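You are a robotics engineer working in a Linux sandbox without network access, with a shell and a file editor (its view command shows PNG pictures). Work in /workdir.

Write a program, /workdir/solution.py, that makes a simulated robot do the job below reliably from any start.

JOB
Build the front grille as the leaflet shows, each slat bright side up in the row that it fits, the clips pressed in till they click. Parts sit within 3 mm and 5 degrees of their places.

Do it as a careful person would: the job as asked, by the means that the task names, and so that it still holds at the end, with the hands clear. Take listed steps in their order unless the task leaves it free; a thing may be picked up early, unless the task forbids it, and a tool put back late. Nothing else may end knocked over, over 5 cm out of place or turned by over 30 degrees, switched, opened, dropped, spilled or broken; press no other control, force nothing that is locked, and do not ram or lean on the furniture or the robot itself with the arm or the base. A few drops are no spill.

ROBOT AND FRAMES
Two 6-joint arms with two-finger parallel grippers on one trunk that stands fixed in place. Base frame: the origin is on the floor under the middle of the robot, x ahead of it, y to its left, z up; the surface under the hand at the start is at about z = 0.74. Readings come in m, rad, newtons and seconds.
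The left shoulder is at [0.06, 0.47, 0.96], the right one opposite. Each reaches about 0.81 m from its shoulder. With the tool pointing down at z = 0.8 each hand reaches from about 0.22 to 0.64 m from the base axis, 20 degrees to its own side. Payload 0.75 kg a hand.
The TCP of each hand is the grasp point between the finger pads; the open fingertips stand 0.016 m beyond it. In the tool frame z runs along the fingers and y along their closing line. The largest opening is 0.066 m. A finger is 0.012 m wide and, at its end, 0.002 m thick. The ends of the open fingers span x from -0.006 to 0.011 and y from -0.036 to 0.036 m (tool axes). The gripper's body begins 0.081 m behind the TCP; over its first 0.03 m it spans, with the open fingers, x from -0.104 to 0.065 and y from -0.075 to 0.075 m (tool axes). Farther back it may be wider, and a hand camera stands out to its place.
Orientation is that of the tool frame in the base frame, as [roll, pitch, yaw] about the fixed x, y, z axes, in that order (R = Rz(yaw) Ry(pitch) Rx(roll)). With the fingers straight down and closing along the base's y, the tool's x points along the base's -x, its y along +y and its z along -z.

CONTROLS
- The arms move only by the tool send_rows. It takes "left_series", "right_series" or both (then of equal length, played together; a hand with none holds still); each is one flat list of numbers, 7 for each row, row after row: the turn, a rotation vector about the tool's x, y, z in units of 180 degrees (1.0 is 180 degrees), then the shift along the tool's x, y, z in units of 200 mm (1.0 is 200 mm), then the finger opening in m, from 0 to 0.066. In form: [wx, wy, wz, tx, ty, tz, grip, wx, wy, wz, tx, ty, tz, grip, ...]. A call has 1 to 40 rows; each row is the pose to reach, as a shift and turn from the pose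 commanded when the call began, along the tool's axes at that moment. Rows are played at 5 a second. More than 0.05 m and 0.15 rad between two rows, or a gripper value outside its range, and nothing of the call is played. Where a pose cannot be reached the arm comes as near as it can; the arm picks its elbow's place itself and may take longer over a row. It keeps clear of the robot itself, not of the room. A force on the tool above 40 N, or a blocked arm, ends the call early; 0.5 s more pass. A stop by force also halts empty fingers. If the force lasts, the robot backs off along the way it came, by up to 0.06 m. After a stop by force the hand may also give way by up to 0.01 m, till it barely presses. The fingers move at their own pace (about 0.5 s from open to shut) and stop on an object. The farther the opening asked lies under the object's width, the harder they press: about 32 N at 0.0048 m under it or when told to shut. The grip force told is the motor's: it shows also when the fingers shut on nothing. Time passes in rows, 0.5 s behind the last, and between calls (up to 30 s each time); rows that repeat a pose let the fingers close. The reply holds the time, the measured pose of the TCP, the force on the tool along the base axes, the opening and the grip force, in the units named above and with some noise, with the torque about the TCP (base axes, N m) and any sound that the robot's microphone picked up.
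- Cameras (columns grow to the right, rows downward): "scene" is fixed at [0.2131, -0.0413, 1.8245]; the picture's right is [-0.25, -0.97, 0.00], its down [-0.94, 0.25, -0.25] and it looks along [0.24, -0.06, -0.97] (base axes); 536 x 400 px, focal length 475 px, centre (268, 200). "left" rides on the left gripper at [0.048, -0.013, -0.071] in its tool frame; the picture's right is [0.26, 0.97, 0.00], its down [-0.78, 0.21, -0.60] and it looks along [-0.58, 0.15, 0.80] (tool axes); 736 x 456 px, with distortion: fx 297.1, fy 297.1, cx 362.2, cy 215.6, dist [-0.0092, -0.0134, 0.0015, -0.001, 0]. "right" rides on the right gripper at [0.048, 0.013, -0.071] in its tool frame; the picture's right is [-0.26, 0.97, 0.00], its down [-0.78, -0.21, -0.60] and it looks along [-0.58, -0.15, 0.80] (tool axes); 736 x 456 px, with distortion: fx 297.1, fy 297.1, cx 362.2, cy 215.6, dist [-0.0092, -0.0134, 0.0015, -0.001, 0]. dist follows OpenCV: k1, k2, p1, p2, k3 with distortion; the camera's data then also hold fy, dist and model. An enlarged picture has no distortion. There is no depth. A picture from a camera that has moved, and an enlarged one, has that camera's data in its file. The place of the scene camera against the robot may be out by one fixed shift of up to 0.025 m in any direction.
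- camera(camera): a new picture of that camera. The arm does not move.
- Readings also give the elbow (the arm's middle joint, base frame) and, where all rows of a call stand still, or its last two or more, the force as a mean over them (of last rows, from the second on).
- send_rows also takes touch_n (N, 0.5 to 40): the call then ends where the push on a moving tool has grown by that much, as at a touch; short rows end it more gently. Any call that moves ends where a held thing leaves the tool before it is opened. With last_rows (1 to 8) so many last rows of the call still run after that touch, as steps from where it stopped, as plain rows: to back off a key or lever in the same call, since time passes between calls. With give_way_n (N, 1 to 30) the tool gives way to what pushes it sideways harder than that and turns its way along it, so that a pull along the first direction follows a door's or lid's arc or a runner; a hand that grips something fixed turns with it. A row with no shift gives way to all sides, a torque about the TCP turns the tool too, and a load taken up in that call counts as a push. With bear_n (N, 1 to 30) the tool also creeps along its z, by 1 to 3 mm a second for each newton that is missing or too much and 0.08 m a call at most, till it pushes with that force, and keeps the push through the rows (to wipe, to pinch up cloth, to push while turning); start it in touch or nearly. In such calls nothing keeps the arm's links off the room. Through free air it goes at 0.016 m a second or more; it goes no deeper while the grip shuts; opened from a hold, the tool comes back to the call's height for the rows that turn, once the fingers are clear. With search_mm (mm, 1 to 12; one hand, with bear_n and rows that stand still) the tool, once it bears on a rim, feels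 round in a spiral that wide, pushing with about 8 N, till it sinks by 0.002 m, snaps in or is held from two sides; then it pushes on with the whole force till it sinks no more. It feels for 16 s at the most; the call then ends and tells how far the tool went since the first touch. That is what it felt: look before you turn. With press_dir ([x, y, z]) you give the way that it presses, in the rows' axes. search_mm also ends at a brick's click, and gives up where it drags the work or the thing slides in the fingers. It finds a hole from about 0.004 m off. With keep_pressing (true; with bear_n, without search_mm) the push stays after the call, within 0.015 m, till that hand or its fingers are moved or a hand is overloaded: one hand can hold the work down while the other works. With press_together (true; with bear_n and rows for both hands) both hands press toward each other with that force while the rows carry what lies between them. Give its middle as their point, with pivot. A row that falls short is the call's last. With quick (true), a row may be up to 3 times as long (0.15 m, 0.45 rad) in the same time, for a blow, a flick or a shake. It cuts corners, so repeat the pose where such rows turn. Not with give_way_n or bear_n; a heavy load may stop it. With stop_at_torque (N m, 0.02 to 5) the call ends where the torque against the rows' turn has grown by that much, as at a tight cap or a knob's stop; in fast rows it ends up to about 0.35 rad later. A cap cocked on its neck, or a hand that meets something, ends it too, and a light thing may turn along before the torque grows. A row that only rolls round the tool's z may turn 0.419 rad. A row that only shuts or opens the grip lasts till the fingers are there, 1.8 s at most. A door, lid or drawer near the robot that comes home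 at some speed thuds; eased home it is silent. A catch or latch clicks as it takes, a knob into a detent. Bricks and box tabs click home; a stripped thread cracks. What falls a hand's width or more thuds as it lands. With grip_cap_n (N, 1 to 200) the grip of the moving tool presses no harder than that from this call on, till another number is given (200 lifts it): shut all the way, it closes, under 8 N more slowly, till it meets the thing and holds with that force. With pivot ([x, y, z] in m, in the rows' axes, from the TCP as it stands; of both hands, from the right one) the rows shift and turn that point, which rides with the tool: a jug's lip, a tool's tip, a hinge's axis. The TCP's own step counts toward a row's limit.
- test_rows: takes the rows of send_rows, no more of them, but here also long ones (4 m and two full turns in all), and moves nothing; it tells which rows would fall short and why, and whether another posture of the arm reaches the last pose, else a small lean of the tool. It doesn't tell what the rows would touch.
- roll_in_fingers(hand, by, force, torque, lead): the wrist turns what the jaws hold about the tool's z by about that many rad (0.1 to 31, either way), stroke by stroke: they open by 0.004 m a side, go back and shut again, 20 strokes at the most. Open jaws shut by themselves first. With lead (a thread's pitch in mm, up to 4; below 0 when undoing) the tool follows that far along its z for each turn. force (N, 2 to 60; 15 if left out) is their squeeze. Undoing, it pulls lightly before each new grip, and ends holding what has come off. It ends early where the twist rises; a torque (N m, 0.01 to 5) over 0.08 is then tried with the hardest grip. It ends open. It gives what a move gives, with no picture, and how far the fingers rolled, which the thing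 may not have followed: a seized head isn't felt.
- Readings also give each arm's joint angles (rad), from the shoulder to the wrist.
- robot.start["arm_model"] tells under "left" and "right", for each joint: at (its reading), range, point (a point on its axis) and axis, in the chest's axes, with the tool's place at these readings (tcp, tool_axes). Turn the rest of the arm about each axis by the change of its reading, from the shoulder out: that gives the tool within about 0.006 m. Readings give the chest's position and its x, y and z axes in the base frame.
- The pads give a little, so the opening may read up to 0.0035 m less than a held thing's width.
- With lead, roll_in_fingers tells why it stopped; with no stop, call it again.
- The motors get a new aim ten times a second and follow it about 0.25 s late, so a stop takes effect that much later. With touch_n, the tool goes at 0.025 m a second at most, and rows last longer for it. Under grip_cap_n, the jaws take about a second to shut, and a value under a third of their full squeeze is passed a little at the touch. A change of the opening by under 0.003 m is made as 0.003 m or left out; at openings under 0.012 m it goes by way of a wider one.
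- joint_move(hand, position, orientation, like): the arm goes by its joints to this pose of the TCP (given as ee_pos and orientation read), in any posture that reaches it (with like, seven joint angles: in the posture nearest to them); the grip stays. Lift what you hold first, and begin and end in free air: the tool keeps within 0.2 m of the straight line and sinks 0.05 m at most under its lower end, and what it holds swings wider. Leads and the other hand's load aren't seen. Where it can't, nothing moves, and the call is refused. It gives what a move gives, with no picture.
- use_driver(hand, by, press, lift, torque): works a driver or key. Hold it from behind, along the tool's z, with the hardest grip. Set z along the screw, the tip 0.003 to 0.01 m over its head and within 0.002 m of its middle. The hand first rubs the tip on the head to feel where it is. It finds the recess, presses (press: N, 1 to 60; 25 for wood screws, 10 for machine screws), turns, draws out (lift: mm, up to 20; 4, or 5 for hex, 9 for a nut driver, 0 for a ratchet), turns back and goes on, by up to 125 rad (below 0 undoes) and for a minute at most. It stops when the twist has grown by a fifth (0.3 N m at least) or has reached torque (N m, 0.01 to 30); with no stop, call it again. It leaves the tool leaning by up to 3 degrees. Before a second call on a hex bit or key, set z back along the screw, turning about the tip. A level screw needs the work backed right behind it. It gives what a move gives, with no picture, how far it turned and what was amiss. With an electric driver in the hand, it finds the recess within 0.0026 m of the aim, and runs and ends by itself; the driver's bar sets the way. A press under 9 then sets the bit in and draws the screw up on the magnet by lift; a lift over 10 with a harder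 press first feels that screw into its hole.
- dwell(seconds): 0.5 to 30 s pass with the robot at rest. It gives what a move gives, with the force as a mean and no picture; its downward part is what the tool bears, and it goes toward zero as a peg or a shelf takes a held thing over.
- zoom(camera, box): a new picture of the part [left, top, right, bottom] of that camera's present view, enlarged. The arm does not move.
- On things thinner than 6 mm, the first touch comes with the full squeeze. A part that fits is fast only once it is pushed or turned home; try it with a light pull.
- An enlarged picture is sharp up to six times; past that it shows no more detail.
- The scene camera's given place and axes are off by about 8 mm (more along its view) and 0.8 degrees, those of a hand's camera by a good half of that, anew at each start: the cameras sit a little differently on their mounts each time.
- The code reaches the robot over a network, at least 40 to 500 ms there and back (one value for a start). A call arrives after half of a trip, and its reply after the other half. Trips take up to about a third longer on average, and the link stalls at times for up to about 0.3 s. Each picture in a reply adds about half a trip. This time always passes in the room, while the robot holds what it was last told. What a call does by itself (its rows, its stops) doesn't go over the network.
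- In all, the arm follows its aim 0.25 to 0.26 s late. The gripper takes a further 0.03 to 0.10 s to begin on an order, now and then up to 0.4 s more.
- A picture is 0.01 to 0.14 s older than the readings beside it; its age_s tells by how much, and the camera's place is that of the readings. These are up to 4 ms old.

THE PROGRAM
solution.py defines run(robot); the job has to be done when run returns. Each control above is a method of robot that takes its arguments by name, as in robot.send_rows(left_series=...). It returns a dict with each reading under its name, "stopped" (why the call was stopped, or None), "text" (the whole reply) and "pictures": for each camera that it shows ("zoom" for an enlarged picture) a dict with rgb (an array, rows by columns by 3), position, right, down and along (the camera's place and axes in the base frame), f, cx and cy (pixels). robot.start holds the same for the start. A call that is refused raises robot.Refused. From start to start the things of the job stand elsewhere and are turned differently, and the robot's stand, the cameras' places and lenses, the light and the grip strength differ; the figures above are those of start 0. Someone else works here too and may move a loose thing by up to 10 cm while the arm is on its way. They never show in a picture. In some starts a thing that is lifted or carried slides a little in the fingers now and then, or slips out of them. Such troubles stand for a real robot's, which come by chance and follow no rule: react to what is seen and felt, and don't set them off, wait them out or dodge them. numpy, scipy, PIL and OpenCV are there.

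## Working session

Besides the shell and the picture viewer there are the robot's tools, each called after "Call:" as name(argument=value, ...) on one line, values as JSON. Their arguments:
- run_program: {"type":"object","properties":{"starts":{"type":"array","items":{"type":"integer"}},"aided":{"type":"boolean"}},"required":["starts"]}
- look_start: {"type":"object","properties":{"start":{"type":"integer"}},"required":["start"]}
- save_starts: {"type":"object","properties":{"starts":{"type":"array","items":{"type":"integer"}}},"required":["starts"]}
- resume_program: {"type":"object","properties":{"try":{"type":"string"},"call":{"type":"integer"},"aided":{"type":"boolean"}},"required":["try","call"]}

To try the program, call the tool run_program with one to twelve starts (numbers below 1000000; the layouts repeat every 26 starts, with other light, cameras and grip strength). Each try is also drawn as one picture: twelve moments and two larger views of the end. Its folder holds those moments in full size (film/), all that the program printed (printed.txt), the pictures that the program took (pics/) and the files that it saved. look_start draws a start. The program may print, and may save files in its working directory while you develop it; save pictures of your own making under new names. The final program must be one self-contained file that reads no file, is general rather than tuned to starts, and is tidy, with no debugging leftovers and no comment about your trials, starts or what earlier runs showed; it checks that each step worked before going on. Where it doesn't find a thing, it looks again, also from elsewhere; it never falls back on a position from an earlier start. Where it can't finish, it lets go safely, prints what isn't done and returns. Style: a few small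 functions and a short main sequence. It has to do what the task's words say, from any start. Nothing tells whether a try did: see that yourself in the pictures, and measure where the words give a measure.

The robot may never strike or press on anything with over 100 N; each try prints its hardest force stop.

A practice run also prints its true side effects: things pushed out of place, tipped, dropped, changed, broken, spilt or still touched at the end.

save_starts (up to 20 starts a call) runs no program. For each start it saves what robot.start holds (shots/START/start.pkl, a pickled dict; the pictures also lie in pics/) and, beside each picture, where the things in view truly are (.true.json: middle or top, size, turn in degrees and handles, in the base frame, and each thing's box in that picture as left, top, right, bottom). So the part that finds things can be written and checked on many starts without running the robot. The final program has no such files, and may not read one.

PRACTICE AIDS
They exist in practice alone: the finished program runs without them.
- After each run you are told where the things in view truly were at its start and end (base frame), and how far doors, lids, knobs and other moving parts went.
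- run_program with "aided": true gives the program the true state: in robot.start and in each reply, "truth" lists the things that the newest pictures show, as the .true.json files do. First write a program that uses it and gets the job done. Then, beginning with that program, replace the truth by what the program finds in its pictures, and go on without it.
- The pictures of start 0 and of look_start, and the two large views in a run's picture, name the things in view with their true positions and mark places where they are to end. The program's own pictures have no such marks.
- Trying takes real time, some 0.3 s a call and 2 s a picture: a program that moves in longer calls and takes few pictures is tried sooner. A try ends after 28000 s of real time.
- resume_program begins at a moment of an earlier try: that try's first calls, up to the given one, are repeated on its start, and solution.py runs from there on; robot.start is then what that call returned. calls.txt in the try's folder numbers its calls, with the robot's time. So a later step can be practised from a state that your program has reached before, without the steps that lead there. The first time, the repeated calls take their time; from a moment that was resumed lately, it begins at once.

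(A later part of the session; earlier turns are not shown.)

```bash
cd /workdir; cat src/f_bench.py src/g_plan.py
```

```text
# ---------------------------------------------------------------- moving about

LIFT = 0.07
TABLE_TOP = Body([box([-1, -2, 0], [2, 2, TABLE])])
PLATFORM = Body([box([-1, -2, 0], [0.19, 2, 0.9])])
SLAT_GAZES = [pose(-0.055 * X), pose(0.055 * X)]
WIDE_GAZES = [pose(0.04 * Y) @ turned(X, -8), pose(-0.04 * Y) @ turned(X, 8)]
GAP_GAZES = [turned(Y, tilt) for tilt in (-25, 0, 25)]
HAND_BOXES = np.array([[[-20, -76, -98], [20, 76, -70]], [[-40, -30, -200], [32, 30, -88]],
                       [[18, -26, -92], [65, 26, -68]], [[-118, -27, -137], [-38, 27, -92]]]) / 1000


@lru_cache(maxsize=None)
def hand_body(width):
    return Body(finger_solids(width) + [box(*corners) for corners in HAND_BOXES])


def carried(arm, T):
    """The hand at T and what it holds, each with its pose."""
    return [(hand_body(round(arm.width, 3)), T)] + ([(arm.load.body, T @ inv(arm.grasp.pose))] if arm.load else [])


def gaps(bodies, things):
    return np.array([min(gap(*body, *thing) for body in bodies) for thing in things])


class Bench:
    """Both arms, the cameras, and the things on the table, each a body with its pose."""

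    def __init__(self, robot):
        self.robot, self.things = robot, {}
        self.arms = [Arm(robot, side) for side in ("left", "right")]
        self.scene_pose = camera_pose(robot.start["pictures"]["scene"])
        self.frame, self.grille = None, [prism(FRAME_OUTLINE, 0, FRAME_HEIGHT)]
        self.scene = self.earlier = self.stray = self.stand_home = None
        self.holes, self.earlier_clicks = list(HOLES), 0

    def other(self, arm):
        return self.arms[arm is self.arms[0]]

    def clicks(self):
        return sum(arm.clicks for arm in self.arms)

    def obstacles(self):
        return [*self.things.values(), (PLATFORM, np.eye(4))]

    def walls(self):
        """What a hand in transit has to keep clear of: everything low counts as a raised table."""
        leaflet = [self.things["leaflet"]] if "leaflet" in self.things else []
        return [(TABLE_TOP, pose(0.04 * Z)), (PLATFORM, np.eye(4))] + leaflet

    def travel(self, arm, q):
        """Takes the arm to q, by a higher and nearer way where the straight one is not free."""
        if q is None:
            raise Trouble(f"a pose is out of the {arm.side} arm's reach")
        if arm.lost:
            with contextlib.suppress(self.robot.Refused):
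                arm.jump(arm.goal)
        things, ends = self.walls() + carried(self.other(arm), self.other(arm).tool()), [arm.tool(arm.goal), arm.tool(q)]
        needed = np.min([gaps(carried(arm, T), things) for T in ends], axis=0).clip(max=0.025) - 0.002
        best = -0.012, None
        for rise, back in ((0, 0), (0.04, 0.01), (0.08, 0.04), (0.14, 0.02), (0.06, 0.1), (0.14, 0.1), (0.2, 0.15)):
            vias = [arm.solve(pose(rise * Z + back * unit((arm.shoulder - T[:3, 3]) * [1, 1, 0])) @ T) for T in ends]
            stops = [arm.goal] + [via for via in vias if via is not None and rise] + [q]
            path = [row for a, b in zip(stops, stops[1:]) for row in arm.swing(a, b)]
            spare = min((gaps(carried(arm, arm.tool(row)), things) - needed).min() for row in path)
            best = max(best, (spare, path), key=lambda option: option[0])
            if spare >= 0:
                break
        if best[1] is None:
            raise Trouble(f"there is no free way for the {arm.side} arm")
        if not arm.follow(best[1]):
            raise Trouble(f"the {arm.side} arm was stopped: {arm.reply['stopped']}")

    def park(self, *arms):
        for arm in arms:
            if norm(arm.goal - arm.parked) > 0.01:
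                self.travel(arm, arm.parked)

    def eye_posture(self, arm, eye, gaze):
        """The posture in which the camera is at eye, whose z axis lies this far off the fingers' way."""
        return arm.solve(eye @ DOWN @ turned(Y, gaze) @ pose(-arm.mount[:3, 3]))

    def is_free(self, arm, q):
        return gaps([(hand_body(OPEN), arm.tool(q))], self.walls()).min() > 0.012

    def look_from(self, arm, q):
        self.park(self.other(arm))
        arm.grip = OPEN
        self.travel(arm, q)
        arm.rest()
        return arm.unfingered(arm.look())

    def look_across(self, T, distance, shifts):
        """Views from above with T's x axis across the picture, one for each shift; the hand leans if it must."""
        point = T[:3, 3]
        arms = sorted(self.arms, key=lambda arm: norm(arm.shoulder - point))
        for lean, arm in itertools.product(np.arange(0, 0.8, 0.07), arms):
            above = pose(point, lean * unit(np.cross(point - arm.shoulder, Z))) @ pose(turn=yaw_of(T) * Z)
            paths = [[self.eye_posture(arm, above @ shift @ turned(Z, spin) @ pose(distance * Z), 15) for shift in shifts]
                     for spin in (90, -90)]
            paths = [path for path in paths if all(q is not None and self.is_free(arm, q) for q in path)]
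            if paths:
                return [self.look_from(arm, q) for q in min(paths, key=lambda path: abs(path[0][5] - arm.goal[5]))]
        LOG('cannot look at', point)
        return []

    def look_around(self, point, count=3):
        """Close views of a point, from directions that differ as much as the arms allow."""
        def cost(option):
            arm, q, way, strain = option
            likeness = sum(max(0, 0.55 - norm(way - other)) for _, _, other, _ in chosen)
            effort = (arm is not chosen[-1][0]) + 0.15 * norm(q - chosen[-1][1]) if chosen else 0
            return strain + 12 * likeness + effort

        options, chosen, grille = [], [], Body(self.grille)
        for arm, tilt, way, spin, gaze in itertools.product(self.arms, (17, 30, 42), range(0, 360, 30), range(0, 360, 45), (15, 33)):
            eye = pose(point) @ turned(Z, way) @ turned(Y, tilt) @ turned(Z, spin) @ pose(0.17 * Z)
            q = self.eye_posture(arm, eye, gaze)
            if q is not None:
                hidden = max(0, 0.006 - grille.distance(apply(inv(self.frame), np.linspace(point, eye[:3, 3], 30))))
                options.append((arm, q, eye[:3, 2], tilt / 20 + gaze / 40 + 5 * max(0, 0.9 - q[2]) + 400 * hidden))
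        for _ in range(count):
            chosen += itertools.islice((option for option in sorted(options, key=cost) if self.is_free(*option[:2])), 1)
        LOG('around', *['%s %s %.1f %.2f;' % (a.side[0], w.round(2), s, q[2]) for a, q, w, s in chosen])
        return [self.look_from(arm, q) for arm, q, _, _ in sorted(chosen, key=lambda option: option[0].side)]

    def side_views(self, arm):
        """Enlarged views by the scene camera of the fingers from the side, against the bare table."""
        scene, options = self.scene, []
        points = grid([0.36, -0.6], [0.53, 0.61], TABLE + 0.19, 0.08).reshape(-1, 3)
        around = scene.project(points[:, None] + grid([-0.05] * 2, [0.05] * 2, 0, 0.005).reshape(-1, 3))
        clutter = np.nan_to_num(scene.sample(blackness(scene), around), nan=1).mean(axis=1)
        for (point, share), spin, side in itertools.product(zip(points, clutter), range(0, 360, 20), (90, -90)):
            q = arm.solve(axes_along(point, scene.T[:3, 3] - point) @ turned(X, spin) @ turned(Z, side))
            if q is not None:
                options.append((10 * share ** 0.5 + 0.4 * norm(q - arm.goal) + 5 * max(0, q[4] - 1.5), q))
        self.park(self.other(arm))
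        options.sort(key=lambda option: option[0])
        for _, q in options:
            if norm(q - arm.goal) > 0.6 and self.is_free(arm, q):
                self.travel(arm, q)
                arm.rest()
                size = np.array(scene.light.shape[::-1]) / 2
                middle = np.clip(scene.project(arm.tool()[:3, 3]) / 2, size / 11, size * 10 / 11)
                window = np.r_[middle - size / 12, middle + size / 12].round()
                yield View(self.robot.zoom(camera="scene", box=window.tolist())["pictures"]["zoom"], scene.T)

    def overview(self):
        """The scene camera's whole view, put together from four enlarged quarters."""
        self.park(*self.arms)
        height, width = (size // 2 for size in self.robot.start["pictures"]["scene"]["rgb"].shape[:2])
        quarters = [self.robot.zoom(camera="scene", box=[x, y, x + width, y + height])["pictures"]["zoom"]
                    for y in (0, height) for x in (0, width)]
        a, b, c, d = (quarter["rgb"] for quarter in quarters)
        return View(dict(quarters[0], rgb=np.vstack([np.hstack([a, b]), np.hstack([c, d])])), self.scene_pose)

    def hand_views(self):
        """The hands' views of the table, one after the other, from its middle outward."""
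        for y in sorted(np.arange(-0.6, 0.61, 0.12), key=abs):
            yield from self.look_across(pose([0.48, y, TABLE]), 0.33, [np.eye(4)])

    def sightings(self):
        """The scene camera's view and then, for as long as more are asked for, the hands' views.

        The leaflet is blanked out, and so is the grille, but for what has changed on it since the step began.
        """
        def blanked(view, keep=False):
            view = view.without(self.frame, self.grille, 1, keep)
            return view.without(self.things["leaflet"][1], [LEAFLET_SOLID], 1) if "leaflet" in self.things else view

        self.scene = self.overview()
        self.earlier = self.earlier or self.scene
        if self.note_things(self.scene):
            self.measure_frame(self.look_across(self.frame, 0.27, SLAT_GAZES))
        yield blanked(self.scene, changes(self.scene, self.earlier))
        yield from map(blanked, self.hand_views())

    def measure_frame(self, views):
        """Takes the frame's place from the views, and brings each of them into line with it."""
        def fit(views):
            return fit_outline(self.frame, views, frame_edges, off_frame, [0.004, 0.004, 0, 0, 0, 0.02], (9, 4, 3, 3))

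        frame, share = fit(views)
        LOG('frame', round(share, 2), mm(step_to(self.frame, frame)[[0, 1, 5]]))
        if share > 0.5:
            self.frame = frame
            for view in views:
                view.T = frame @ inv(fit([view])[0]) @ view.T

    def measure_stand(self, views):
        if "stand" in self.things:
            body, T = self.things["stand"]
            self.things["stand"] = body, fit_stand(views, T, 9)

    def note_things(self, view):
        """Notes where the larger things stand that a hand may meet; tells whether the frame has moved."""
        frame, share = spot_frame(view, self.frame[:2, 3] + [[-0.33], [0.33]], [0.01, 0.01, 0, 0, 0, 0.05])
        moved = share > 0.6 and 0.005 < norm(step_to(self.frame, frame) * [1, 1, 0, 0, 0, 0.15]) < 0.2
        if moved:
            LOG('frame moved', mm(step_to(self.frame, frame)))
            self.frame = frame
        found = {"stand": (spot_stand(view), STAND_SOLIDS), "leaflet": (spot_leaflet(view, self.frame), [LEAFLET_SOLID]),
                 "rest": (spot_rest(view), [prism(bar, 0, 0.012) for bar in REST_BARS])}
        LOG('things', round(share, 2), mm(step_to(self.frame, frame)[[0, 1, 5]]), np.round([v[0][0] for v in found.values()], 2))
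        self.things = {name: (Body(solids), T) for name, ((score, T), solids) in found.items() if score > 0.15}
        return moved

    def find_frame(self):
        """Finds the frame, with the hands if need be, and corrects the pose of the camera that saw it."""
        scene = self.overview()
        for view in itertools.chain([scene], self.hand_views()):
            seen, share = spot_frame(view, AREA, [0.01, 0.01, 0.03, 0.01, 0.01, 0.05])
            LOG('find frame', round(share, 2), mm(seen[:3, 3]))
            if share > 0.55:
                self.frame = pose([*seen[:2, 3], TABLE], yaw_of(seen) * Z)
                view.T = self.frame @ inv(seen) @ view.T
                self.scene_pose = scene.T
                return self.note_things(scene)
        raise Trouble("the frame is nowhere to be seen")

    def set_up(self):
        """Ties the scene camera and both arms to the frame; tells whether that worked."""
        for arm in self.arms:
            arm.jump(arm.parked)
        self.find_frame()
        views = []
        for arm in self.arms:
            views.append(watch_honeycomb(self, arm, self.frame))
            self.park(arm)
        if self.note_things(self.overview()) or min(map(len, views)) < 7:
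            return False
        if not all(calibrate(arm, seen, self.frame) for arm, seen in zip(self.arms, views)):
            return False
        for arm in self.arms:
            find_fingers(self, arm)
        SAVE(self)
        return True
# ---------------------------------------------------------------- planning grasps

TIP = np.array([0.0034, 0, 0.0157])
Grasp = collections.namedtuple("Grasp", "pose spot width cost")
Hold = collections.namedtuple("Hold", "arm grasp tool opening cost")


class Part:
    """A kind of part: its body, its grasps, and the turns after which it looks the same."""

    def __init__(self, solids, spins, entry=0.0, sway=(0, 0)):
        self.body, self.grasps = Body(solids), []
        self.twins = [turned(Z, spin) for spin in spins]
        self.entry, self.sway, self.is_clip = entry, sway, solids is CLIP_SOLIDS
        self.shown = solids[:1] if self.is_clip else [] if solids is STAND_SOLIDS else solids

    def add_grasps(self, spot, width, beyond, leans, cost):
        """Grasps that close along the spot's y axis, the fingertips reaching beyond it."""
        for lean in sorted({*leans, *np.negative(leans)}):
            self.grasps.append(Grasp(spot @ turned(Y, lean) @ DOWN @ pose(beyond * Z - TIP), spot[:3, 3], width, cost))


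def slat_part(length):
    part = Part([box([-length / 2, -0.005, -0.008], [length / 2, 0.005, 0.008])], (0, 180), 0.016, (0.004, 0.002))
    for x in (0, 0.035, -0.035, 0.07, -0.07):
        part.add_grasps(pose(x * X), 0.01, 0.005, (0, 12, 24, 33), 900 * x * x)
        for roll, width, beyond in ((90, 0.016, 0.0028), (-90, 0.016, 0.0028), (180, 0.01, 0.005)):
            part.add_grasps(pose(x * X) @ turned(X, roll), width, beyond, (0, 12, 24), 900 * x * x)
    return part


def surround_part():
    part = Part(SURROUND_SOLIDS, (0,), 0.007, (0.0025, 0.002))
    for x, y, spin in itertools.product((0, 0.035, -0.035), (0.085, -0.085), (0, 180)):
        part.add_grasps(pose([x, y, 0.0095]) @ turned(Z, spin), 0.02, 0.0025, (0, 12, 24, 33), 4000 * x * x)
    return part


@lru_cache(maxsize=None)
def clip_part():
    part = Part(CLIP_SOLIDS, range(0, 360, 15), 0.025, (0.0014, 0.0014))
    for lean in (0, 12, 24, 33):
        part.add_grasps(pose((0.004 * np.sin(np.radians(lean)) - 0.0005) * Z), 0.017, 0, [lean], 0)
    part.add_grasps(pose(0.005 * Z), 0.017, 0.004, (42, 53, 65, 77, 90, 103, 113, 122), 1)
    part.add_grasps(pose(0.005 * Z), 0.017, 0.0015, (53, 65, 77, 90, 103), 8)
    part.add_grasps(pose(-0.013 * Z), 0.0066, 0.0045, (77, 90, 103, 113, 122, 140, 160, 180), 0)
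    part.add_grasps(pose(-0.019 * Z), 0.0066, 0.003, (45, 60, 68, 90, 103, 113, 122), 3)
    part.add_grasps(pose(0.005 * Z) @ turned(X, 90), 0.0098, -0.002, [0], 3)
    part.add_grasps(pose(-0.009 * Z) @ turned(X, 90), 0.038, 0.0025, [0], 4)
    return part


def stand_part():
    part = Part(STAND_SOLIDS, (0,))
    for post, spin in itertools.product(POSTS, range(0, 360, 90)):
        part.add_grasps(pose(post + 0.029 * Z) @ turned(Z, spin), 0.0166, 0.004, (0, 12, 24, 33, 42), 0)
    return part


def shut_fingertips():
    """A clip whose grasps are touches on the top of its head."""
    part, top = Part(CLIP_SOLIDS, range(0, 360, 15)), pose(0.0098 * Z)
    part.add_grasps(top, 0, 0, (0, 12, 24, 33), 0)
    for roll in (15, -15, 30, -30):
        part.add_grasps(top @ turned(X, roll), 0, 0, (0, 24), 2)
    return part


def tightness(least_gap):
    return (max(0, 0.004 - least_gap) / 0.0015) ** 2


def crowding(part, T, hold, things):
    """The cost of how close the hand comes to the things, and its open fingers to the part at T."""
    hands = [(hand_body(width), hold.tool) for width in (hold.opening, hold.grasp.width)]
    return tightness(min(*gaps(hands, things + [(TABLE_TOP, pose(-0.002 * Z))]), gap(*hands[0], part.body, T) + 0.002))


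def eased(part, T, hold, things):
    """The hold, shifted a little away from what it comes close to."""
    options = [((norm(shift) / 0.002) ** 2, hold._replace(tool=pose(shift) @ hold.tool))
               for shift in grid([-0.002] * 2, [0.0025] * 2, 0, 0.001).reshape(-1, 3)]
    return min(options, key=lambda option: option[0] + crowding(part, T, option[1], things))[1]


def holds(arms, part, T, things, spares, skews=(0 * Z,), held=None):
    """The best way for each arm to have each grasp on a part that lies at T.

    A hand that comes down turned by one of the skews turns the part as it shuts; a wide one may jam.
    With held, that grasp alone counts, and the joints may come closer to their limits.
    """
    found, leeway = [], LEEWAY / 2 if held else 0
    for arm, grasp in itertools.product(arms, [held] if held else part.grasps):
        options, wide = [], grasp.width > 0.015
        for twin, skew in itertools.product(part.twins, skews):
            spot = apply(T @ twin, grasp.spot)
            tool = pose(spot, skew) @ pose(-spot) @ T @ twin @ grasp.pose
            ends = [arm.solve(raised(tool, height), leeway) if tool[2, 2] < -0.55 else None for height in (-0.005, LIFT)]
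            if all(q is not None for q in ends):
                strain = 8 * (1 + tool[2, 2]) + 0.1 * ends[0][5] ** 2
                strain += 30 * max(0, ends[0][1] - 1.14) + 5 * max(0, 0.9 - ends[1][2])
                awry = 10 * norm(skew) + 10 * (wide and skew.any())
                options.append((grasp.cost + strain + awry, tool, grasp.width + norm(skew) * (0.006 if wide else 0.014)))
        best = Hold(arm, grasp, None, None, 40)
        for cost, tool, width in sorted(options, key=lambda option: option[0]):
            for spare in spares:
                extra, opening = 400 * (spares[0] - spare), round(width + spare, 3)
                if cost + extra < best.cost:
                    hold = Hold(arm, grasp, tool, opening, cost + extra)
                    best = min(best, hold._replace(cost=hold.cost + crowding(part, T, hold, things)), key=lambda h: h.cost)
        if best.tool is not None:
            found.append(best)
    return found


def takes_of(arms, part, T, things):
    lying = part.is_clip and abs(T[2, 2]) < 0.9
    skews = [0.25 * (yaw * Z + tilt * T[:3, 1]) for yaw in range(-3, 4) for tilt in (-1, 0, 1)] if lying else [0 * Z]
    return holds(arms, part, T, things, [0.012, 0.007], skews)


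def meeting(bench, part, giver, taker):
    """Where one hand can pass the part to the other: the cost, and the poses of both hands."""
    a, options = giver.grasp.pose, []
    for twin in part.twins:
        b = twin @ taker.grasp.pose
        if -0.75 < a[:3, 2] @ b[:3, 2] < 0.6:
            options.append((2 * abs(a[:3, 1] @ b[:3, 1]), b))
    best = 20, None
    for cost, b in sorted(options, key=lambda option: option[0]):
        if cost >= best[0]:
            break
        cost += tightness(gap(hand_body(round(giver.grasp.width + 0.008, 3)), a,
                              hand_body(round(taker.grasp.width + 0.012, 3)), b) - 0.001)
        leftward = unit(b[:3, 2] - a[:3, 2]) * np.sign(giver.arm.shoulder[1])
        middle, up = pose((a[:3, 3] + b[:3, 3]) / 2), -unit(a[:3, 2] + b[:3, 2])
        middle[:3, :3] = np.c_[np.cross(leftward, up), leftward, up]
        for pitch, roll, x, y in itertools.product((-15, -45), (0, 20, -20), (0.42, 0.48), (0, 0.08, -0.08)):
            T = pose([x, y, TABLE + 0.18]) @ turned(Y, pitch) @ turned(X, roll) @ inv(middle)
            tools = [(arm, T @ tool @ pose(-back * Z)) for arm, tool in ((giver.arm, a), (taker.arm, b)) for back in (0, 0.06)]
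            if cost < best[0] and all(arm.solve(tool) is not None for arm, tool in tools):
                if gaps([(part.body, T)] + [(hand_body(0.03), tool) for _, tool in tools], bench.walls()).min() > 0.02:
                    best = cost, (T @ a, T @ b)
    return best


def plan(bench, part, takes, puts):
    """The cheapest chain of holds from a take, by way of hand-overs, to a put; empty if there is none."""
    def offer(cost, chain):
        put = ends.get((chain[-1].arm, id(chain[-1].grasp)))
        heapq.heappush(queue, (cost + min(put.cost if put else np.inf, 8 + least), next(order), cost, chain))

    ends = {(put.arm, id(put.grasp)): put for put in sorted(puts, key=lambda put: -put.cost)}
    least, queue, order, reached = min((put.cost for put in puts), default=np.inf), [], itertools.count(), set()
    for take in takes:
        offer(take.cost, [take])
    while queue and queue[0][0] < 120:
        total, _, cost, chain = heapq.heappop(queue)
        key = chain[-1].arm, id(chain[-1].grasp)
        if key in reached:
            continue
        if chain[-1].tool is None:
            extra, tools = meeting(bench, part, *chain[-2:])
            if tools:
                offer(cost + extra, chain[:-1] + [chain[-1]._replace(tool=tools)])
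        elif key in ends and cost + ends[key].cost <= total:
            LOG('plan', round(total, 1), *['%s %s %d c%.1f %s;' % (h.arm.side[0], mm(apply(h.grasp.pose, TIP)), np.degrees(np.arccos(-h.grasp.pose[2, 2])), h.cost, h.opening) for h in chain + [ends[key]]])
            return chain + [ends[key]]
        else:
            reached.add(key)
            for grasp in part.grasps:
                offer(cost + 8 + grasp.cost, chain + [Hold(bench.other(key[0]), grasp, None, None, 0)])
    return []
```

```bash
cd /workdir; cat src/h_hands.py
```

```text
# ---------------------------------------------------------------- handling parts

GENTLE, FIRM = 5, 200


def close_on(arm, part, tool, grasp, slack=0.004):
    """Shuts the fingers for a grasp meant for the pose tool; the pads centre the part, the rest stays."""
    for force in (GENTLE, FIRM) if part.is_clip else (FIRM,):
        arm.set_grip(0, grip_cap_n=force)
        LOG('grip', force, mm(arm.width), arm.reply[arm.side + '_finger_force'], arm.reply['t'])
    held = inv(grasp.pose)
    shift = step_to(held, inv(arm.tool()) @ tool @ held)
    LOG('closed', arm.side, mm(arm.width), mm(grasp.width), mm(shift))
    if arm.width < SHUT or abs(arm.width - grasp.width) > slack:
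        arm.set_grip(max(arm.width, grasp.width) + 0.008)
        return False
    arm.load, arm.grasp = part, grasp._replace(pose=inv(stepped(held, shift * [1, 0, 1, 0, 1, 0])))
    return True


def let_go(arm):
    arm.load = None
    arm.set_grip(max(arm.width, arm.grasp.width) + 0.009)


def check_grip(arm):
    if arm.width < SHUT:
        arm.load = None
        raise Trouble("the part slipped out of the fingers")


def lifts_stand(bench, arm):
    """Whether the hand's camera sees the clip stand elsewhere than in its place on the table."""
    if "stand" not in bench.things:
        return False
    view = arm.look().without(bench.things["stand"][1], STAND_SOLIDS, 10)
    yellow = cv2.erode(np.uint8((yellowness(view) > 0.55) & (view.light > 30)), np.ones((3, 3)))
    LOG('stand', round(100 * yellow.mean(), 2))
    return yellow.mean() > 0.004


def come_down(bench, part, T, take):
    """Looks that the part is still at T and brings the open fingers round it; tells whether they got there."""
    arm, tool = take.arm, take.tool
    q = arm.solve(raised(tool, 0.04) @ pose(-0.05 * Z), LEEWAY / 2)
    view = bench.look_from(arm, arm.solve(raised(tool, LIFT), LEEWAY) if q is None else q)
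    if part.shown and not shows(view, T, part.shown):
        raise Trouble("the part is no longer where it was seen")
    arm.set_grip(take.opening)
    along_pads = unit(tool[2, 1] * tool[:3, 1] - Z)
    return arm.close_in(lambda: tool, 0.028 * along_pads) < 0.007


def pick(bench, part, T, take):
    arm, tool = take.arm, take.tool
    held = come_down(bench, part, T, take) and close_on(arm, part, tool, take.grasp, 0.03 if part.is_clip else 0.004)
    arm.slide(raised(tool, LIFT), 0.008)
    if not held:
        raise Trouble("the fingers did not get hold of the part")
    check_grip(arm)
    if part.is_clip and lifts_stand(bench, arm):
        arm.slide(tool, 0.005)
        let_go(arm)
        arm.slide(raised(tool, LIFT), 0.008)
        raise Trouble("the stand came up with the clip")
    return arm


def drag(bench, part, T, take, end, force):
    """Pinches the part, draws it over the table till the hand is at end, and lets go."""
    arm = take.arm
    if come_down(bench, part, T, take):
        arm.set_grip(0, grip_cap_n=force)
        LOG('pinched', mm(arm.width))
        try:
            if arm.width > SHUT:
                arm.slide(raised(take.tool, (end - take.tool)[2, 3]), 0.003)
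                arm.slide(end, 0.004)
                LOG('dragged', mm(arm.width), mm(step_to(arm.tool(), end)[:3]))
        finally:
            arm.set_grip(max(arm.width + 0.009, take.opening))
    arm.slide(raised(arm.tool(), LIFT), 0.008)


def inspect_clip(bench, arm):
    """Makes known how the clip lies in the fingers."""
    if not -0.002 < arm.width - arm.grasp.width < 0:
        raise Trouble("the clip is askew in the fingers")
    for view in itertools.islice(bench.side_views(arm), 3):
        check_grip(arm)
        held = measure_held(view, arm.tool(), inv(arm.grasp.pose))
        if held is not None:
            arm.grasp = arm.grasp._replace(pose=inv(held))
            return
    raise Trouble("the clip is not to be seen in the fingers")


def hand_over(bench, giver, hold):
    def target():
        giver.take(taker.reply)
        return giver.tool() @ inv(giving) @ taking

    part, taker, (giving, taking) = giver.load, hold.arm, hold.tool
    bench.park(taker)
    bench.travel(giver, giver.solve(giving))
    giver.rest()
    check_grip(giver)
    taker.set_grip(hold.grasp.width + 0.012)
    bench.travel(taker, taker.solve(target() @ pose(-0.06 * Z), LEEWAY))
    held = taker.close_in(target, 0.022 * taking[:3, 2]) < 0.004 and close_on(taker, part, target(), hold.grasp)
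    leaver = giver if held else taker
    if held:
        let_go(giver)
    leaver.slide(leaver.tool(leaver.goal) @ pose(-0.05 * Z), 0.008)
    bench.park(leaver)
    if not held:
        raise Trouble("the other hand did not get hold of the part")
    return taker


def lower(arm, tool):
    """Lowers the held part, swaying it past the edges, till it is blocked; returns what is missing."""
    part = arm.load
    trace = []
    corners = itertools.cycle(rectangle(*part.sway) @ (tool @ inv(arm.grasp.pose))[:3, :2].T)
    missing = step_to(tool, arm.tool())[:3]
    for height in np.arange(part.entry + 0.001, -0.006, -0.002):
        lag = missing[2] - height
        sway = (missing[2] > part.entry / 4) * (lag > 0.0045 if part.is_clip else np.clip(lag / 0.006, 1, 1.5))
        aim = pose(sway * next(corners) + height * Z) @ tool
        if arm.solve(aim, LEEWAY) is not None:
            arm.slide(aim, 0.003)
        check_grip(arm)
        missing = step_to(tool, arm.tool())[:3]
        trace.append('%.1f,%.1f,%.1f' % tuple(mm(missing @ OUT['frame'][:3, :3] - part.is_clip * height * Z)))
        if missing[2] - height > (0.012 if not part.is_clip else 0.009 if missing[2] > part.entry / 4 else 0.004):
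            break
    LOG('low', mm(missing[2]), *trace)
    return missing


def insert(bench, arm, tool):
    """Lowers the held part into its place and lets go, unless it is a clip that misses its hole."""
    bench.travel(arm, arm.solve(raised(tool, LIFT), LEEWAY))
    check_grip(arm)
    arm.settle(raised(tool, arm.load.entry + 0.006), tool)
    missing = lower(arm, tool)
    if not arm.load.is_clip or missing[2] < 0.011 and norm(missing[:2]) < 0.006:
        arm.slide(raised(tool, max(0, missing[2] - 0.003)))
        let_go(arm)
    arm.slide(raised(tool, LIFT), 0.008)


def set_down(bench, arm):
    """Lays what the hand holds, as flat as it can, on the barest spot of the table that it reaches."""
    def lowered(tool):
        return raised(tool, TABLE + 0.001 - min(apply(T, body.points)[:, 2].min() for body, T in carried(arm, tool)))

    def cost(tool):
        under = bench.scene.sample(taken, bench.scene.project(apply(tool @ held, arm.load.body.points))[None])
        return 20 * np.nan_to_num(under, nan=1).mean() + norm(tool[:2, 3] - [0.46, 0.6 * arm.shoulder[1]])

    things, held = bench.obstacles() + [(Body(bench.grille), bench.frame)], inv(arm.grasp.pose)
    taken = sum(cv2.dilate(greyness(bench.scene), np.ones((size, size))) > 0.5 for size in (9, 25)).astype(np.float32)
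    spots = grid([0.36, -0.64], [0.62, 0.66], 0, 0.04).reshape(-1, 3)
    flat = min((lowered(DOWN @ turned(Y, lean)) for lean in range(-39, 40, 3)),
               key=lambda tool: apply(tool @ held, arm.load.body.middle)[2] + 0.01 * tool[2, 2])
    for tool in sorted((pose(spot) @ turned(Z, yaw) @ flat for spot in spots for yaw in range(0, 360, 15)), key=cost):
        above = arm.solve(raised(tool, LIFT))
        if above is not None and arm.solve(tool) is not None and gaps(carried(arm, tool), things).min() > 0.03:
            bench.travel(arm, above)
            arm.slide(tool, 0.008)
            let_go(arm)
            arm.slide(raised(tool, LIFT), 0.008)
            return
    raise Trouble("there is no spot to lay the part on")


def press(bench, T):
    """Presses the head of the clip at T with shut fingertips till it clicks or bears the greatest force."""
    hold = min(holds(bench.arms, shut_fingertips(), T, [], [0]), key=lambda hold: hold.cost, default=None)
    if hold is None:
        raise Trouble("the clip is out of reach")
    arm, tool, clicks, steer = hold.arm, hold.tool, bench.clicks(), 0 * Z
    bench.park(bench.other(arm))
    bench.travel(arm, arm.solve(raised(tool, LIFT)))
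    arm.set_grip(0)
    arm.settle(raised(tool, 0.022), tool)
    for depth in np.arange(0.002, 0.06, 0.004):
        aim = pose(steer - depth * Z) @ tool
        if arm.solve(aim, LEEWAY) is None:
            break
        arm.slide(aim, 0.004)
        drift, force = apply(arm.tool(), TIP) - apply(tool, TIP), arm.reply[arm.side + "_wrist_force"]
        if bench.clicks() > clicks or arm.lost or norm(force) > 37 or norm(drift) > 0.0085:
            break
        steer = steer - 1.5 * (drift - drift.clip(-0.001, 0.001)) * [1, 1, 0]
    LOG('press', mm(depth), mm(drift), force, mm(steer[:2]), tool[:3, 2].round(1), bench.clicks() - clicks)
    arm.slide(raised(tool, LIFT), 0.008)
```

```bash
cd /workdir; cat src/i_job.py; cat src/x_dev.py src/x_full.py; cat dev/final.py
```

```text
# ---------------------------------------------------------------- the job

TRIES = 8
DECK = 0.024
TAPS = np.insert([[0, 0], [0, 0], *circle(0.0022, 5), *circle(0.004, 7)], 2, 0, axis=1)
GRILLE = Body([prism(FRAME_OUTLINE, 0, FRAME_HEIGHT), prism(SURROUND_OUTER, 0, 0.036)])
EASY, FAR = 8.5, 0.69
HEADS = [prism(circle(0.009) + hole, DECK, 0.051) for hole in HOLES]
ROWS = 0.054 - 0.027 * np.arange(5)
OPEN_GRILLE = Body([prism(FRAME_OUTLINE, 0, FLOOR)] + [prism(rail, 0, 0.036) for rail in RAILS]
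                   + [box([-0.14, y - 0.005, 0], [0.14, y + 0.005, DECK - 0.002]) for y in ROWS])


def move_part(bench, part, T, things, targets, chance):
    """Takes the part at T to whichever target is the easiest; returns that target's index."""
    def puts(arms, held=None):
        return [put for target in targets for put in holds(arms, part, target, fixed + things[:1], [0.009], held=held)]

    fixed = bench.obstacles()
    takes = [take._replace(cost=2.5 * take.cost + chance()) for take in takes_of(bench.arms, part, T, fixed + things)]
    if not takes:
        raise Trouble("the part lies where no hand can take it")
    ends = puts(bench.arms)
    take = (plan(bench, part, takes, ends) or sorted(takes, key=lambda take: take.cost))[0]
    arm = pick(bench, part, T, eased(part, T, take, fixed + things) if part.is_clip else take)
    taps = iter(TAPS)
    for _ in TAPS:
        if part.is_clip:
            inspect_clip(bench, arm)
        chain = plan(bench, part, [Hold(arm, arm.grasp, arm.tool(), None, 0)], ends + puts([arm], arm.grasp))
        if not chain:
            break
        if len(chain) > 2:
            arm = hand_over(bench, arm, chain[1])
            continue
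        insert(bench, arm, pose(next(taps)) @ chain[1].tool)
        if not arm.load:
            return np.argmin([norm((target - chain[1].tool)[:3, 3]) for target in targets])
    raise Trouble("the part does not get into its place")


def slat_guesses(bench, length):
    for view in bench.sightings():
        score, surround = spot_surround(bench.scene)
        view = view.without(surround, SURROUND_SOLIDS, 6) if score > 0.45 else view
        yield from (T for T, _ in sorted(spot_slats(view), key=lambda slat: abs(slat[1] - length)))


def look_at_bar(bench, guess, again=True):
    """Views centred on the bar at the guess, and the poses of that bar and of those beside it."""
    views = bench.look_across(guess, 0.25, SLAT_GAZES)
    if not views:
        return [], []
    bars = spot_slats(views[0].without(bench.frame, bench.grille, 1), guess[:2, 3] + [[-0.25], [0.25]])
    aside = [(abs(apply(inv(guess), T[:3, 3])[1]), T) for T, _ in bars]
    bar = next((T for distance, T in aside if distance < 0.015), guess)
    if again and norm((bar - guess)[:2, 3]) > 0.02:
        return look_at_bar(bench, bar, False)
    return views, [bar] + [T for distance, T in aside if distance < 0.06 and T is not bar]


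def find_slat(bench, length):
    """The pose and length of the slat of this length, and the other slats near it."""
    for guess in slat_guesses(bench, length):
        views, bars = look_at_bar(bench, guess)
        slats = [measure_slat(views, T) or (raised(T, -0.004), 0.3) for T in bars]
        for T, found in slats:
            if found == length:
                return T, length, [(slat_part(other).body, S) for S, other in slats if norm((S - T)[:3, 3]) > 0.008]
    raise Trouble("the slat is nowhere to be seen")


def slat_seat(bench, row):
    return bench.frame @ pose([0, ROWS[row], 0.016])


def fit_slat(bench, chance, row):
    """Sets the slat into its row; one of another length that lies there is taken out instead."""
    T, length, neighbours = bench.stray or find_slat(bench, SLAT_LENGTHS[row])
    floor = Body([prism(FRAME_OUTLINE, 0, 0.008)]), bench.frame
    seats = [slat_seat(bench, row)] if length == SLAT_LENGTHS[row] else []
    move_part(bench, slat_part(length), T, [floor] + neighbours, seats, chance)


def slat_sits(bench, row):
    """Whether the right slat lies in this row, bright side up and with both ends down."""
    views = bench.look_across(slat_seat(bench, row), 0.27, SLAT_GAZES)
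    bench.measure_frame(views)
    seat, ends = slat_seat(bench, row), np.outer([-0.15, 0.15], X) + 0.007 * Z
    T, length = measure_slat(views, raised(seat, 0.012)) or (None, None)
    LOG('SEATED', length and mm(step_to(np.eye(4), inv(seat) @ T)))
    bench.stray = length and (T, length, [])
    return length == SLAT_LENGTHS[row] and norm(apply(T, ends) - apply(seat, ends), axis=1).max() < 0.006


def measure_surround(bench, guess, on_frame):
    """The surround's pose near the guess; None if it is not there."""
    views = bench.look_across(guess, 0.27, WIDE_GAZES)
    if views:
        T, share = fit_outline(guess, views, surround_edges, lambda view: -view.light if on_frame else view.warmth,
                               [0.01, 0.01, 0.004, 0.02, 0.02, 0.05], (14, 6, 3, 3))
        LOG('surround', round(share, 2), mm(step_to(guess, T)))
        return T if share > 0.55 else None


def find_surround(bench):
    if bench.stray is not None:
        return bench.stray
    for view in bench.sightings():
        score, guess = spot_surround(view)
        T = measure_surround(bench, guess, False) if score > 0.3 else None
        if T is not None:
            return T
    raise Trouble("the surround is nowhere to be seen")


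def fit_surround(bench, chance):
    T = find_surround(bench)
    deck = Body([prism(FRAME_OUTLINE, 0, DECK)]), bench.frame
    move_part(bench, surround_part(), T, [deck], [raised(bench.frame, DECK)], chance)


def surround_sits(bench):
    """Whether the surround lies flat on the deck; if so, the frame's place is taken from it."""
    T, bench.stray = measure_surround(bench, raised(bench.frame, DECK), True), None
    if T is None:
        return False
    heights = apply(T, prism(SURROUND_OUTER, 0, 0))[:, 2] - TABLE - DECK
    LOG('SEATED', mm(heights[:4]))
    if -0.007 < heights.min() and heights.max() < 0.0035:
        bench.frame = pose([*T[:2, 3], TABLE], yaw_of(T) * Z)
        bench.grille[1:] = [prism(SURROUND_OUTER, 0, 0.04), *HEADS]
        return True
    if heights.mean() > 0:
        bench.stray = T
    return False


def around_clip(bench, T, clips):
    fallen = GRILLE.distance(apply(inv(bench.frame), [T[:3, 3] * [1, 1, 0] + TABLE * Z])) < 0.001
    return [(OPEN_GRILLE if fallen else GRILLE, bench.frame)] + [(clip_part().body, S) for S in clips if S is not T]


def hardness(bench, T, clips, shift=0 * Z):
    """The cost of the easiest take of the clip at T, were it shifted along with the stand."""
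    things = [(body, pose(shift * (name == "stand")) @ S) for name, (body, S) in bench.things.items()]
    takes = takes_of(bench.arms, clip_part(), pose(shift) @ T, things + around_clip(bench, T, clips))
    return min((take.cost for take in takes), default=40)


def clips_on_table(bench, view, visited, chance):
    """The clips at the view's dark spots, each with its hardness, till an easy one turns up."""
    found = []
    for place, _ in sorted(spot_clips(view), key=lambda spot: 6 * (spot[0][0] < 0.33) + 4 * spot[1] + chance()):
        if any(norm(place - other) < 0.025 for other in visited):
            continue
        visited.append(place)
        views = bench.look_around(np.r_[place[:2], TABLE + 0.015])
        clips = views and measure_clips([view.without(bench.frame, bench.grille, 1) for view in views], place)
        if clips:
            bench.measure_stand(views)
        found += [(hardness(bench, T, clips), T) for T in clips if all(norm((T - S)[:3, 3]) > 0.008 for _, S in found)]
        LOG('hardness', [round(float(cost), 1) for cost, _ in found])
        if any(cost < EASY for cost, _ in found):
            break
    return found


def clips_on_grille(bench):
    """A clip that has fallen on the grille, if one is seen; it counts as an easy one."""
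    def masked(views, T=bench.frame, solids=HEADS):
        return [view.without(T, solids, 3) for view in views]

    wide = masked([bench.scene] + bench.look_across(bench.frame, 0.27, WIDE_GAZES))
    for _ in range(3):
        score, place = max((spot_fallen_clip(view, bench.frame) for view in wide), key=lambda spot: spot[0])
        LOG('blot', round(score, 2), mm(apply(inv(bench.frame), place)[:2]))
        near = pose(place, yaw_of(bench.frame) * Z)
        close = masked(bench.look_across(near, 0.19, GAP_GAZES)) if score > 0.5 else []
        T = measure_fallen_clip(close, place) if close else None
        if T is not None:
            return [(0, T)]
        wide = masked(wide, near, [box([-0.015] * 3, [0.015] * 3)])
    return []


def find_clips(bench, chance):
    """Some loose clips, the easiest first, and whether that one is easy."""
    visited = []
    for count, view in enumerate(bench.sightings()):
        found = clips_on_table(bench, view, visited, chance) or count == 0 and clips_on_grille(bench)
        if found:
            found.sort(key=lambda clip: clip[0] + chance() / 3)
            return [T for _, T in found], found[0][0] < EASY
    raise Trouble("no clip is to be seen")


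def stand_hold(bench, shift):
    """The best hold on a post by which the stand can be slid that far; None if there is none."""
    part, (body, T) = stand_part(), bench.things["stand"]
    things = [thing for thing in bench.obstacles() if thing[0] is not body] + [(GRILLE, bench.frame)]
    starts, ends = (holds(bench.arms, part, S, things, [0.012]) for S in (T, pose(shift) @ T))
    pairs = [(a.cost + b.cost, a) for a in starts for b in ends if a.arm is b.arm and a.grasp is b.grasp]
    return min(pairs, key=lambda pair: pair[0], default=(0, None))[1]


def helpful_shift(bench, clips):
    """The free shift of the stand that makes the clips on it easiest to take; None if none helps."""
    (stand, T), clip = bench.things["stand"], clip_part().body
    riders = [S for S in clips if gap(clip, S, stand, T) < 0.006]
    things = [thing for thing in bench.obstacles() if thing[0] is not stand] + [(GRILLE, bench.frame)]
    things += [(clip, S) for S in clips if gap(clip, S, stand, T) >= 0.006]
    options = [(sum(hardness(bench, S, []) for S in riders) - 2, None)]
    for shift in map(np.array, itertools.product((0, -0.03, -0.06), (-0.18, -0.1, 0.1, 0.18), [0])):
        way = [(stand, pose(share * shift) @ T) for share in (0.25, 0.5, 0.75, 1)]
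        if riders and gaps(way, things).min() > 0.012:
            options.append((sum(hardness(bench, S, [], shift) for S in riders) + 10 * norm(shift), shift))
    options.sort(key=lambda option: option[0])
    LOG('shifts', *['%.1f %s' % (cost, shift if shift is None else mm(shift[:2])) for cost, shift in options[:4]], [round(float(o[0]) + 2, 1) for o in options if o[1] is None])
    return next(shift for _, shift in options if shift is None or stand_hold(bench, shift))


def slide_stand(bench, shift):
    take = stand_hold(bench, shift)
    if take is None:
        raise Trouble("the stand is out of reach")
    drag(bench, stand_part(), bench.things["stand"][1], take, pose(shift) @ take.tool, FIRM)


def return_stand(bench, _):
    slide_stand(bench, -stand_offset(bench))


def stand_is_home(bench):
    return norm(stand_offset(bench)) < 0.02


def stand_offset(bench):
    """How far the stand is from where it stood before it was drawn near."""
    bench.note_things(bench.overview())
    if "stand" not in bench.things:
        raise Trouble("the stand is not to be seen")
    bench.measure_stand(bench.look_around(bench.things["stand"][1][:3, 3] + 0.02 * Z, 2))
    return bench.things["stand"][1][:3, 3] - bench.stand_home


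def inward(arm, T):
    """The level way from T to the arm's shoulder."""
    return (apply(arm.base, arm.shoulder) - T[:3, 3]) * [1, 1, 0]


def nearer(take, T, things):
    """The hand's pose with the clip at T drawn toward the shoulder by a free way; None if there is none."""
    arm, way, hand = take.arm, unit(inward(take.arm, T)), hand_body(take.opening)
    needed = gaps([(hand, take.tool)], things).clip(0.002, 0.007) - 0.001
    for length, swerve in itertools.product((0.08, 0.05), (0, 20, -20, 40, -40)):
        step = length * np.r_[apply(turned(Z, swerve), way), 2.5 * np.cross(way, Z)]
        clips = [stepped(raised(T, 0.006), share * step) for share in (0.1, 0.3, 0.5, 0.75, 1)]
        tools = [S @ inv(T) @ take.tool for S in clips]
        bodies = [(clip_part().body, S) for S in clips] + [(hand, tool) for tool in tools]
        if all(arm.solve(tool, LEEWAY / 2) is not None for tool in tools) and (gaps(bodies, things) > needed).all():
            return tools[-1]


def draw_near(bench, T, things, chance):
    """Draws a clip at the end of the arms' reach nearer, lest it slip out of it; tells whether that was tried."""
    if min(norm(inward(arm, T)) for arm in bench.arms) > FAR:
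        takes = sorted(takes_of(bench.arms, clip_part(), T, things), key=lambda take: take.cost + chance() / 3)
        for take in takes[:3]:
            take = eased(clip_part(), T, take, things)
            end = nearer(take, T, things)
            LOG('near', take.arm.side, mm(norm(inward(take.arm, T))), mm(apply(take.grasp.pose, TIP)), round(take.cost, 1), take.opening, end if end is None else mm(step_to(take.tool, end)[:3]))
            if end is not None:
                drag(bench, clip_part(), T, take, end, GENTLE)
                return True
    return False


def clip_seat(bench, hole, height):
    return bench.frame @ pose([*hole, DECK + SURROUND_HEIGHT + height])


def fit_clip(bench, chance):
    """Sets a clip into one of the open holes, or first draws it or its stand near."""
    if not surround_sits(bench) and len(bench.holes) == len(HOLES):
        return fit_surround(bench, chance)
    clips, easy = find_clips(bench, chance)
    if not easy and "stand" in bench.things and bench.stand_home is None:
        shift = helpful_shift(bench, clips)
        if shift is not None:
            bench.stand_home = bench.things["stand"][1][:3, 3]
            return slide_stand(bench, shift)
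    things, seats = around_clip(bench, clips[0], clips), [clip_seat(bench, hole, 0.004) for hole in bench.holes]
    if not draw_near(bench, clips[0], things + bench.obstacles(), chance):
        index = move_part(bench, clip_part(), clips[0], things, seats, chance)
        bench.holes.insert(0, bench.holes.pop(index))


def has_clip(bench, hole):
    """Whether a clip's dark head covers the hole."""
    def light(view, points):
        return view.sample(view.light, view.project(apply(seat, np.insert(points, 2, 0, axis=1)))[None])

    seat, head, rail = clip_seat(bench, hole, 0.002), circle(0.0065), circle(0.004) - [0.028 * np.sign(hole[0]), 0]
    views = bench.look_across(seat, 0.2, [np.eye(4)])
    LOG('head', [round(float(np.percentile(light(view, head), 70) / np.median(light(view, rail))), 2) for view in views])
    return any(np.percentile(light(view, head), 70) < 0.7 * np.median(light(view, rail)) for view in views)


def clip_sits(bench):
    """Whether a clip stands in one of the open holes; if so, it is pressed till there is one more click."""
    for _ in range(4):
        surround_sits(bench)
        hole = next((hole for hole in bench.holes if has_clip(bench, hole)), None)
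        if hole is None:
            return False
        if bench.clicks() == bench.earlier_clicks:
            press(bench, clip_seat(bench, hole, 0.0022))
        if bench.clicks() > bench.earlier_clicks:
            break
    else:
        print("Not done: a clip stands in its hole but has not clicked")
    bench.holes.remove(hole)
    return True


# ---------------------------------------------------------------- the main sequence

def tried(bench, action, *arguments):
    """The action's result; None if it ran into trouble, was refused, or had too little in view for a fit."""
    try:
        return action(bench, *arguments)
    except (Trouble, bench.robot.Refused, ValueError, IndexError) as trouble:
        LOG('TROUBLE', trouble, '' if isinstance(trouble, Trouble) else 'Error ' + __import__('traceback').format_exc())
        print("Setback:", trouble)


def free_hand(bench, arm):
    """Raises the hand if it is low, and lays down what it still holds."""
    arm.rest()
    if arm.tool()[2, 3] < TABLE + 0.06:
        arm.slide(raised(arm.tool(), 0.05), 0.008)
    if arm.load and arm.width > SHUT:
        set_down(bench, arm)
    arm.load = None


def attempt(bench, work, check):
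    """Repeats a step, with more and more chance in its plan, till it is seen to be done."""
    rng = np.random.default_rng(0)
    bench.earlier, bench.stray, bench.earlier_clicks = None, None, bench.clicks()
    for count in range(TRIES):
        LOG('=====', NAME(bench, work), count)
        if not any(arm.load for arm in bench.arms):
            tried(bench, work, partial(rng.uniform, 0, 3 * count))
        for arm in bench.arms:
            tried(bench, free_hand, arm)
        if not any(arm.load for arm in bench.arms) and tried(bench, check):
            return True
    return False


def steps():
    """Each step's name, its work and its check, in the leaflet's order."""
    slats = [(f"slat {row + 1}", partial(fit_slat, row=row), partial(slat_sits, row=row)) for row in range(5)]
    clips = [(f"clip {count + 1}", fit_clip, clip_sits) for count in range(4)]
    return [*slats, ("the surround", fit_surround, surround_sits), *clips]


def run(robot):
    left = steps()
    for _ in range(3):
        bench = Bench(robot)
        if tried(bench, Bench.set_up):
            while left and attempt(bench, *left[0][1:]):
                left.pop(0)
            break
    for name, _, _ in left:
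        print("Not done:", name)
    if bench.stand_home is not None and not attempt(bench, return_stand, stand_is_home):
        print("Not done: putting the clip stand back")
    tried(bench, Bench.park, *bench.arms)
import pickle
np.set_printoptions(precision=4, suppress=True, linewidth=200)
class Tap:
    def __init__(s, robot): s.robot, s.start, s.log = robot, robot.start, []; s.Refused = robot.Refused; s.truth = robot.start.get('truth'); _tap[:] = [s]; globals()['_log_file'] = 'log.txt'
    def __getattr__(s, name):
        def call(**kw):
            r = getattr(s.robot, name)(**kw)
            s.log.append((name, kw, {k: v for k, v in r.items() if k != 'pictures'})); s.pictures = r.get('pictures')
            if r.get('stopped'): LOG('STOP', name, r['stopped'])
            if r.get('truth'): s.truth = r['truth']
            return r
        return call
def tool(p, yaw=0, lean=0, leandir=0):
    a = np.radians(leandir)
    return pose(p, np.radians(lean) * np.array([np.sin(a), -np.cos(a), 0])) @ turned(Z, yaw) @ DOWN
def park(arm):
    s = np.sign(arm.shoulder[1]); return np.array([s * 1.07, -0.1, 1.6, 0, 1.5, 0])
def slim(v):
    d = dict(v.__dict__); d.pop('rgb'); d.pop('light'); d.pop('warmth'); return d
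LOGS = []
def LOG(*a):
    LOGS.append(' '.join(str(x) for x in a))
    if _log_file: open(_log_file, 'a').write('%s %s\n' % (len(_tap[0].log) if _tap else '', LOGS[-1]))
_log_file = None; _tap = []
def mm(x): return (np.asarray(x) * 1000).round(1)
OUT = {}; KNOB = [10, 0]
def SAVE(b): OUT['cal'] = {a.side: dict(base=a.base, offsets=a.offsets, mount=a.mount, tip=a.tip) for a in b.arms}; OUT['frame'] = b.frame; OUT['scene'] = b.scene_pose; OUT['given'] = {a.side: a.given_mount for a in b.arms}; OUT['shape'] = b.robot.start['pictures']['scene']['rgb'].shape
def truth(b, name):
    return [t for t in b.robot.truth or [] if name in t['name']]
def PEEK(arm):
    arm.look(); n = 'clip' if arm.load.body.radius < 0.05 else 'surround' if len(arm.load.twins) == 1 else 'grille slat'
    OUT.setdefault('peeks', []).append((len(arm.robot.log), arm.side, arm.tool(), arm.held, n, arm.robot.truth))
def NAME(b, work):
    if hasattr(work, 'keywords'): return 'slat %d' % (work.keywords['row'] + 1)
    return {'fit_surround': 'the surround', 'return_stand': 'the stand'}.get(work.__name__, 'clip %d' % (5 - len(b.holes)))
_run = run
def run(robot):
    robot = Tap(robot)
    try: _run(robot)
    except Exception:
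        import traceback; t = traceback.format_exc(); LOG(t); print(t[-250:])
    finally:
        OUT['log'] = robot.log; pickle.dump(OUT, open('out.pkl', 'wb'))
# builds the final solution.py: the source without the development log
import glob,re,ast,builtins,sys
parts=[open(f).read().strip('\n') for f in sorted(glob.glob('/workdir/src/[a-w]_*.py'))]
lines=[l for l in '\n\n\n'.join(parts).split('\n') if not re.match(r'\s*(LOG\(|SAVE\(|trace = \[\]|trace\.append)',l)]
src='\n'.join(lines)+'\n'; tree=ast.parse(src)
assert not re.search(r'\b(LOG|SAVE|OUT|mm|truth|pickle|open)\(|\bOUT\b',src)
loads={n.id for n in ast.walk(tree) if isinstance(n,ast.Name) and isinstance(n.ctx,ast.Load)}|{n.attr for n in ast.walk(tree) if isinstance(n,ast.Attribute) and isinstance(n.ctx,ast.Load)}
defs={n.name for n in ast.walk(tree) if isinstance(n,(ast.FunctionDef,ast.ClassDef))}
stores={n.id for n in ast.walk(tree) if isinstance(n,ast.Name) and isinstance(n.ctx,ast.Store)}|{a.arg for n in ast.walk(tree) if isinstance(n,ast.arguments) for a in n.args+n.kwonlyargs+[x for x in (n.vararg,n.kwarg) if x]}
attrs={n.attr for n in ast.walk(tree) if isinstance(n,ast.Attribute) and isinstance(n.ctx,ast.Store)}
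imports={(a.asname or a.name) for n in ast.walk(tree) if isinstance(n,(ast.Import,ast.ImportFrom)) for a in n.names}
print('unused:',sorted((defs|stores|imports|attrs)-loads-{'_','run','__init__'}))
names={n.id for n in ast.walk(tree) if isinstance(n,ast.Name)}
print('undefined:',sorted(names-defs-stores-imports-set(dir(builtins))-{h.name for h in ast.walk(tree) if isinstance(h,ast.ExceptHandler)}))
for f in ast.walk(tree):
    if isinstance(f,ast.FunctionDef):
        l={n.id for n in ast.walk(f) if isinstance(n,ast.Name) and isinstance(n.ctx,ast.Load)}
        s={n.id for n in ast.walk(f) if isinstance(n,ast.Name) and isinstance(n.ctx,ast.Store)}|{a.arg for a in f.args.args}
        if s-l-{'_','self'}: print('local unused',f.name,s-l-{'_','self'})
print(len(lines),'lines;',sum(len(l)>120 for l in lines),'over 120')
open(sys.argv[1] if sys.argv[1:] else '/workdir/solution.py','w').write(src)
```

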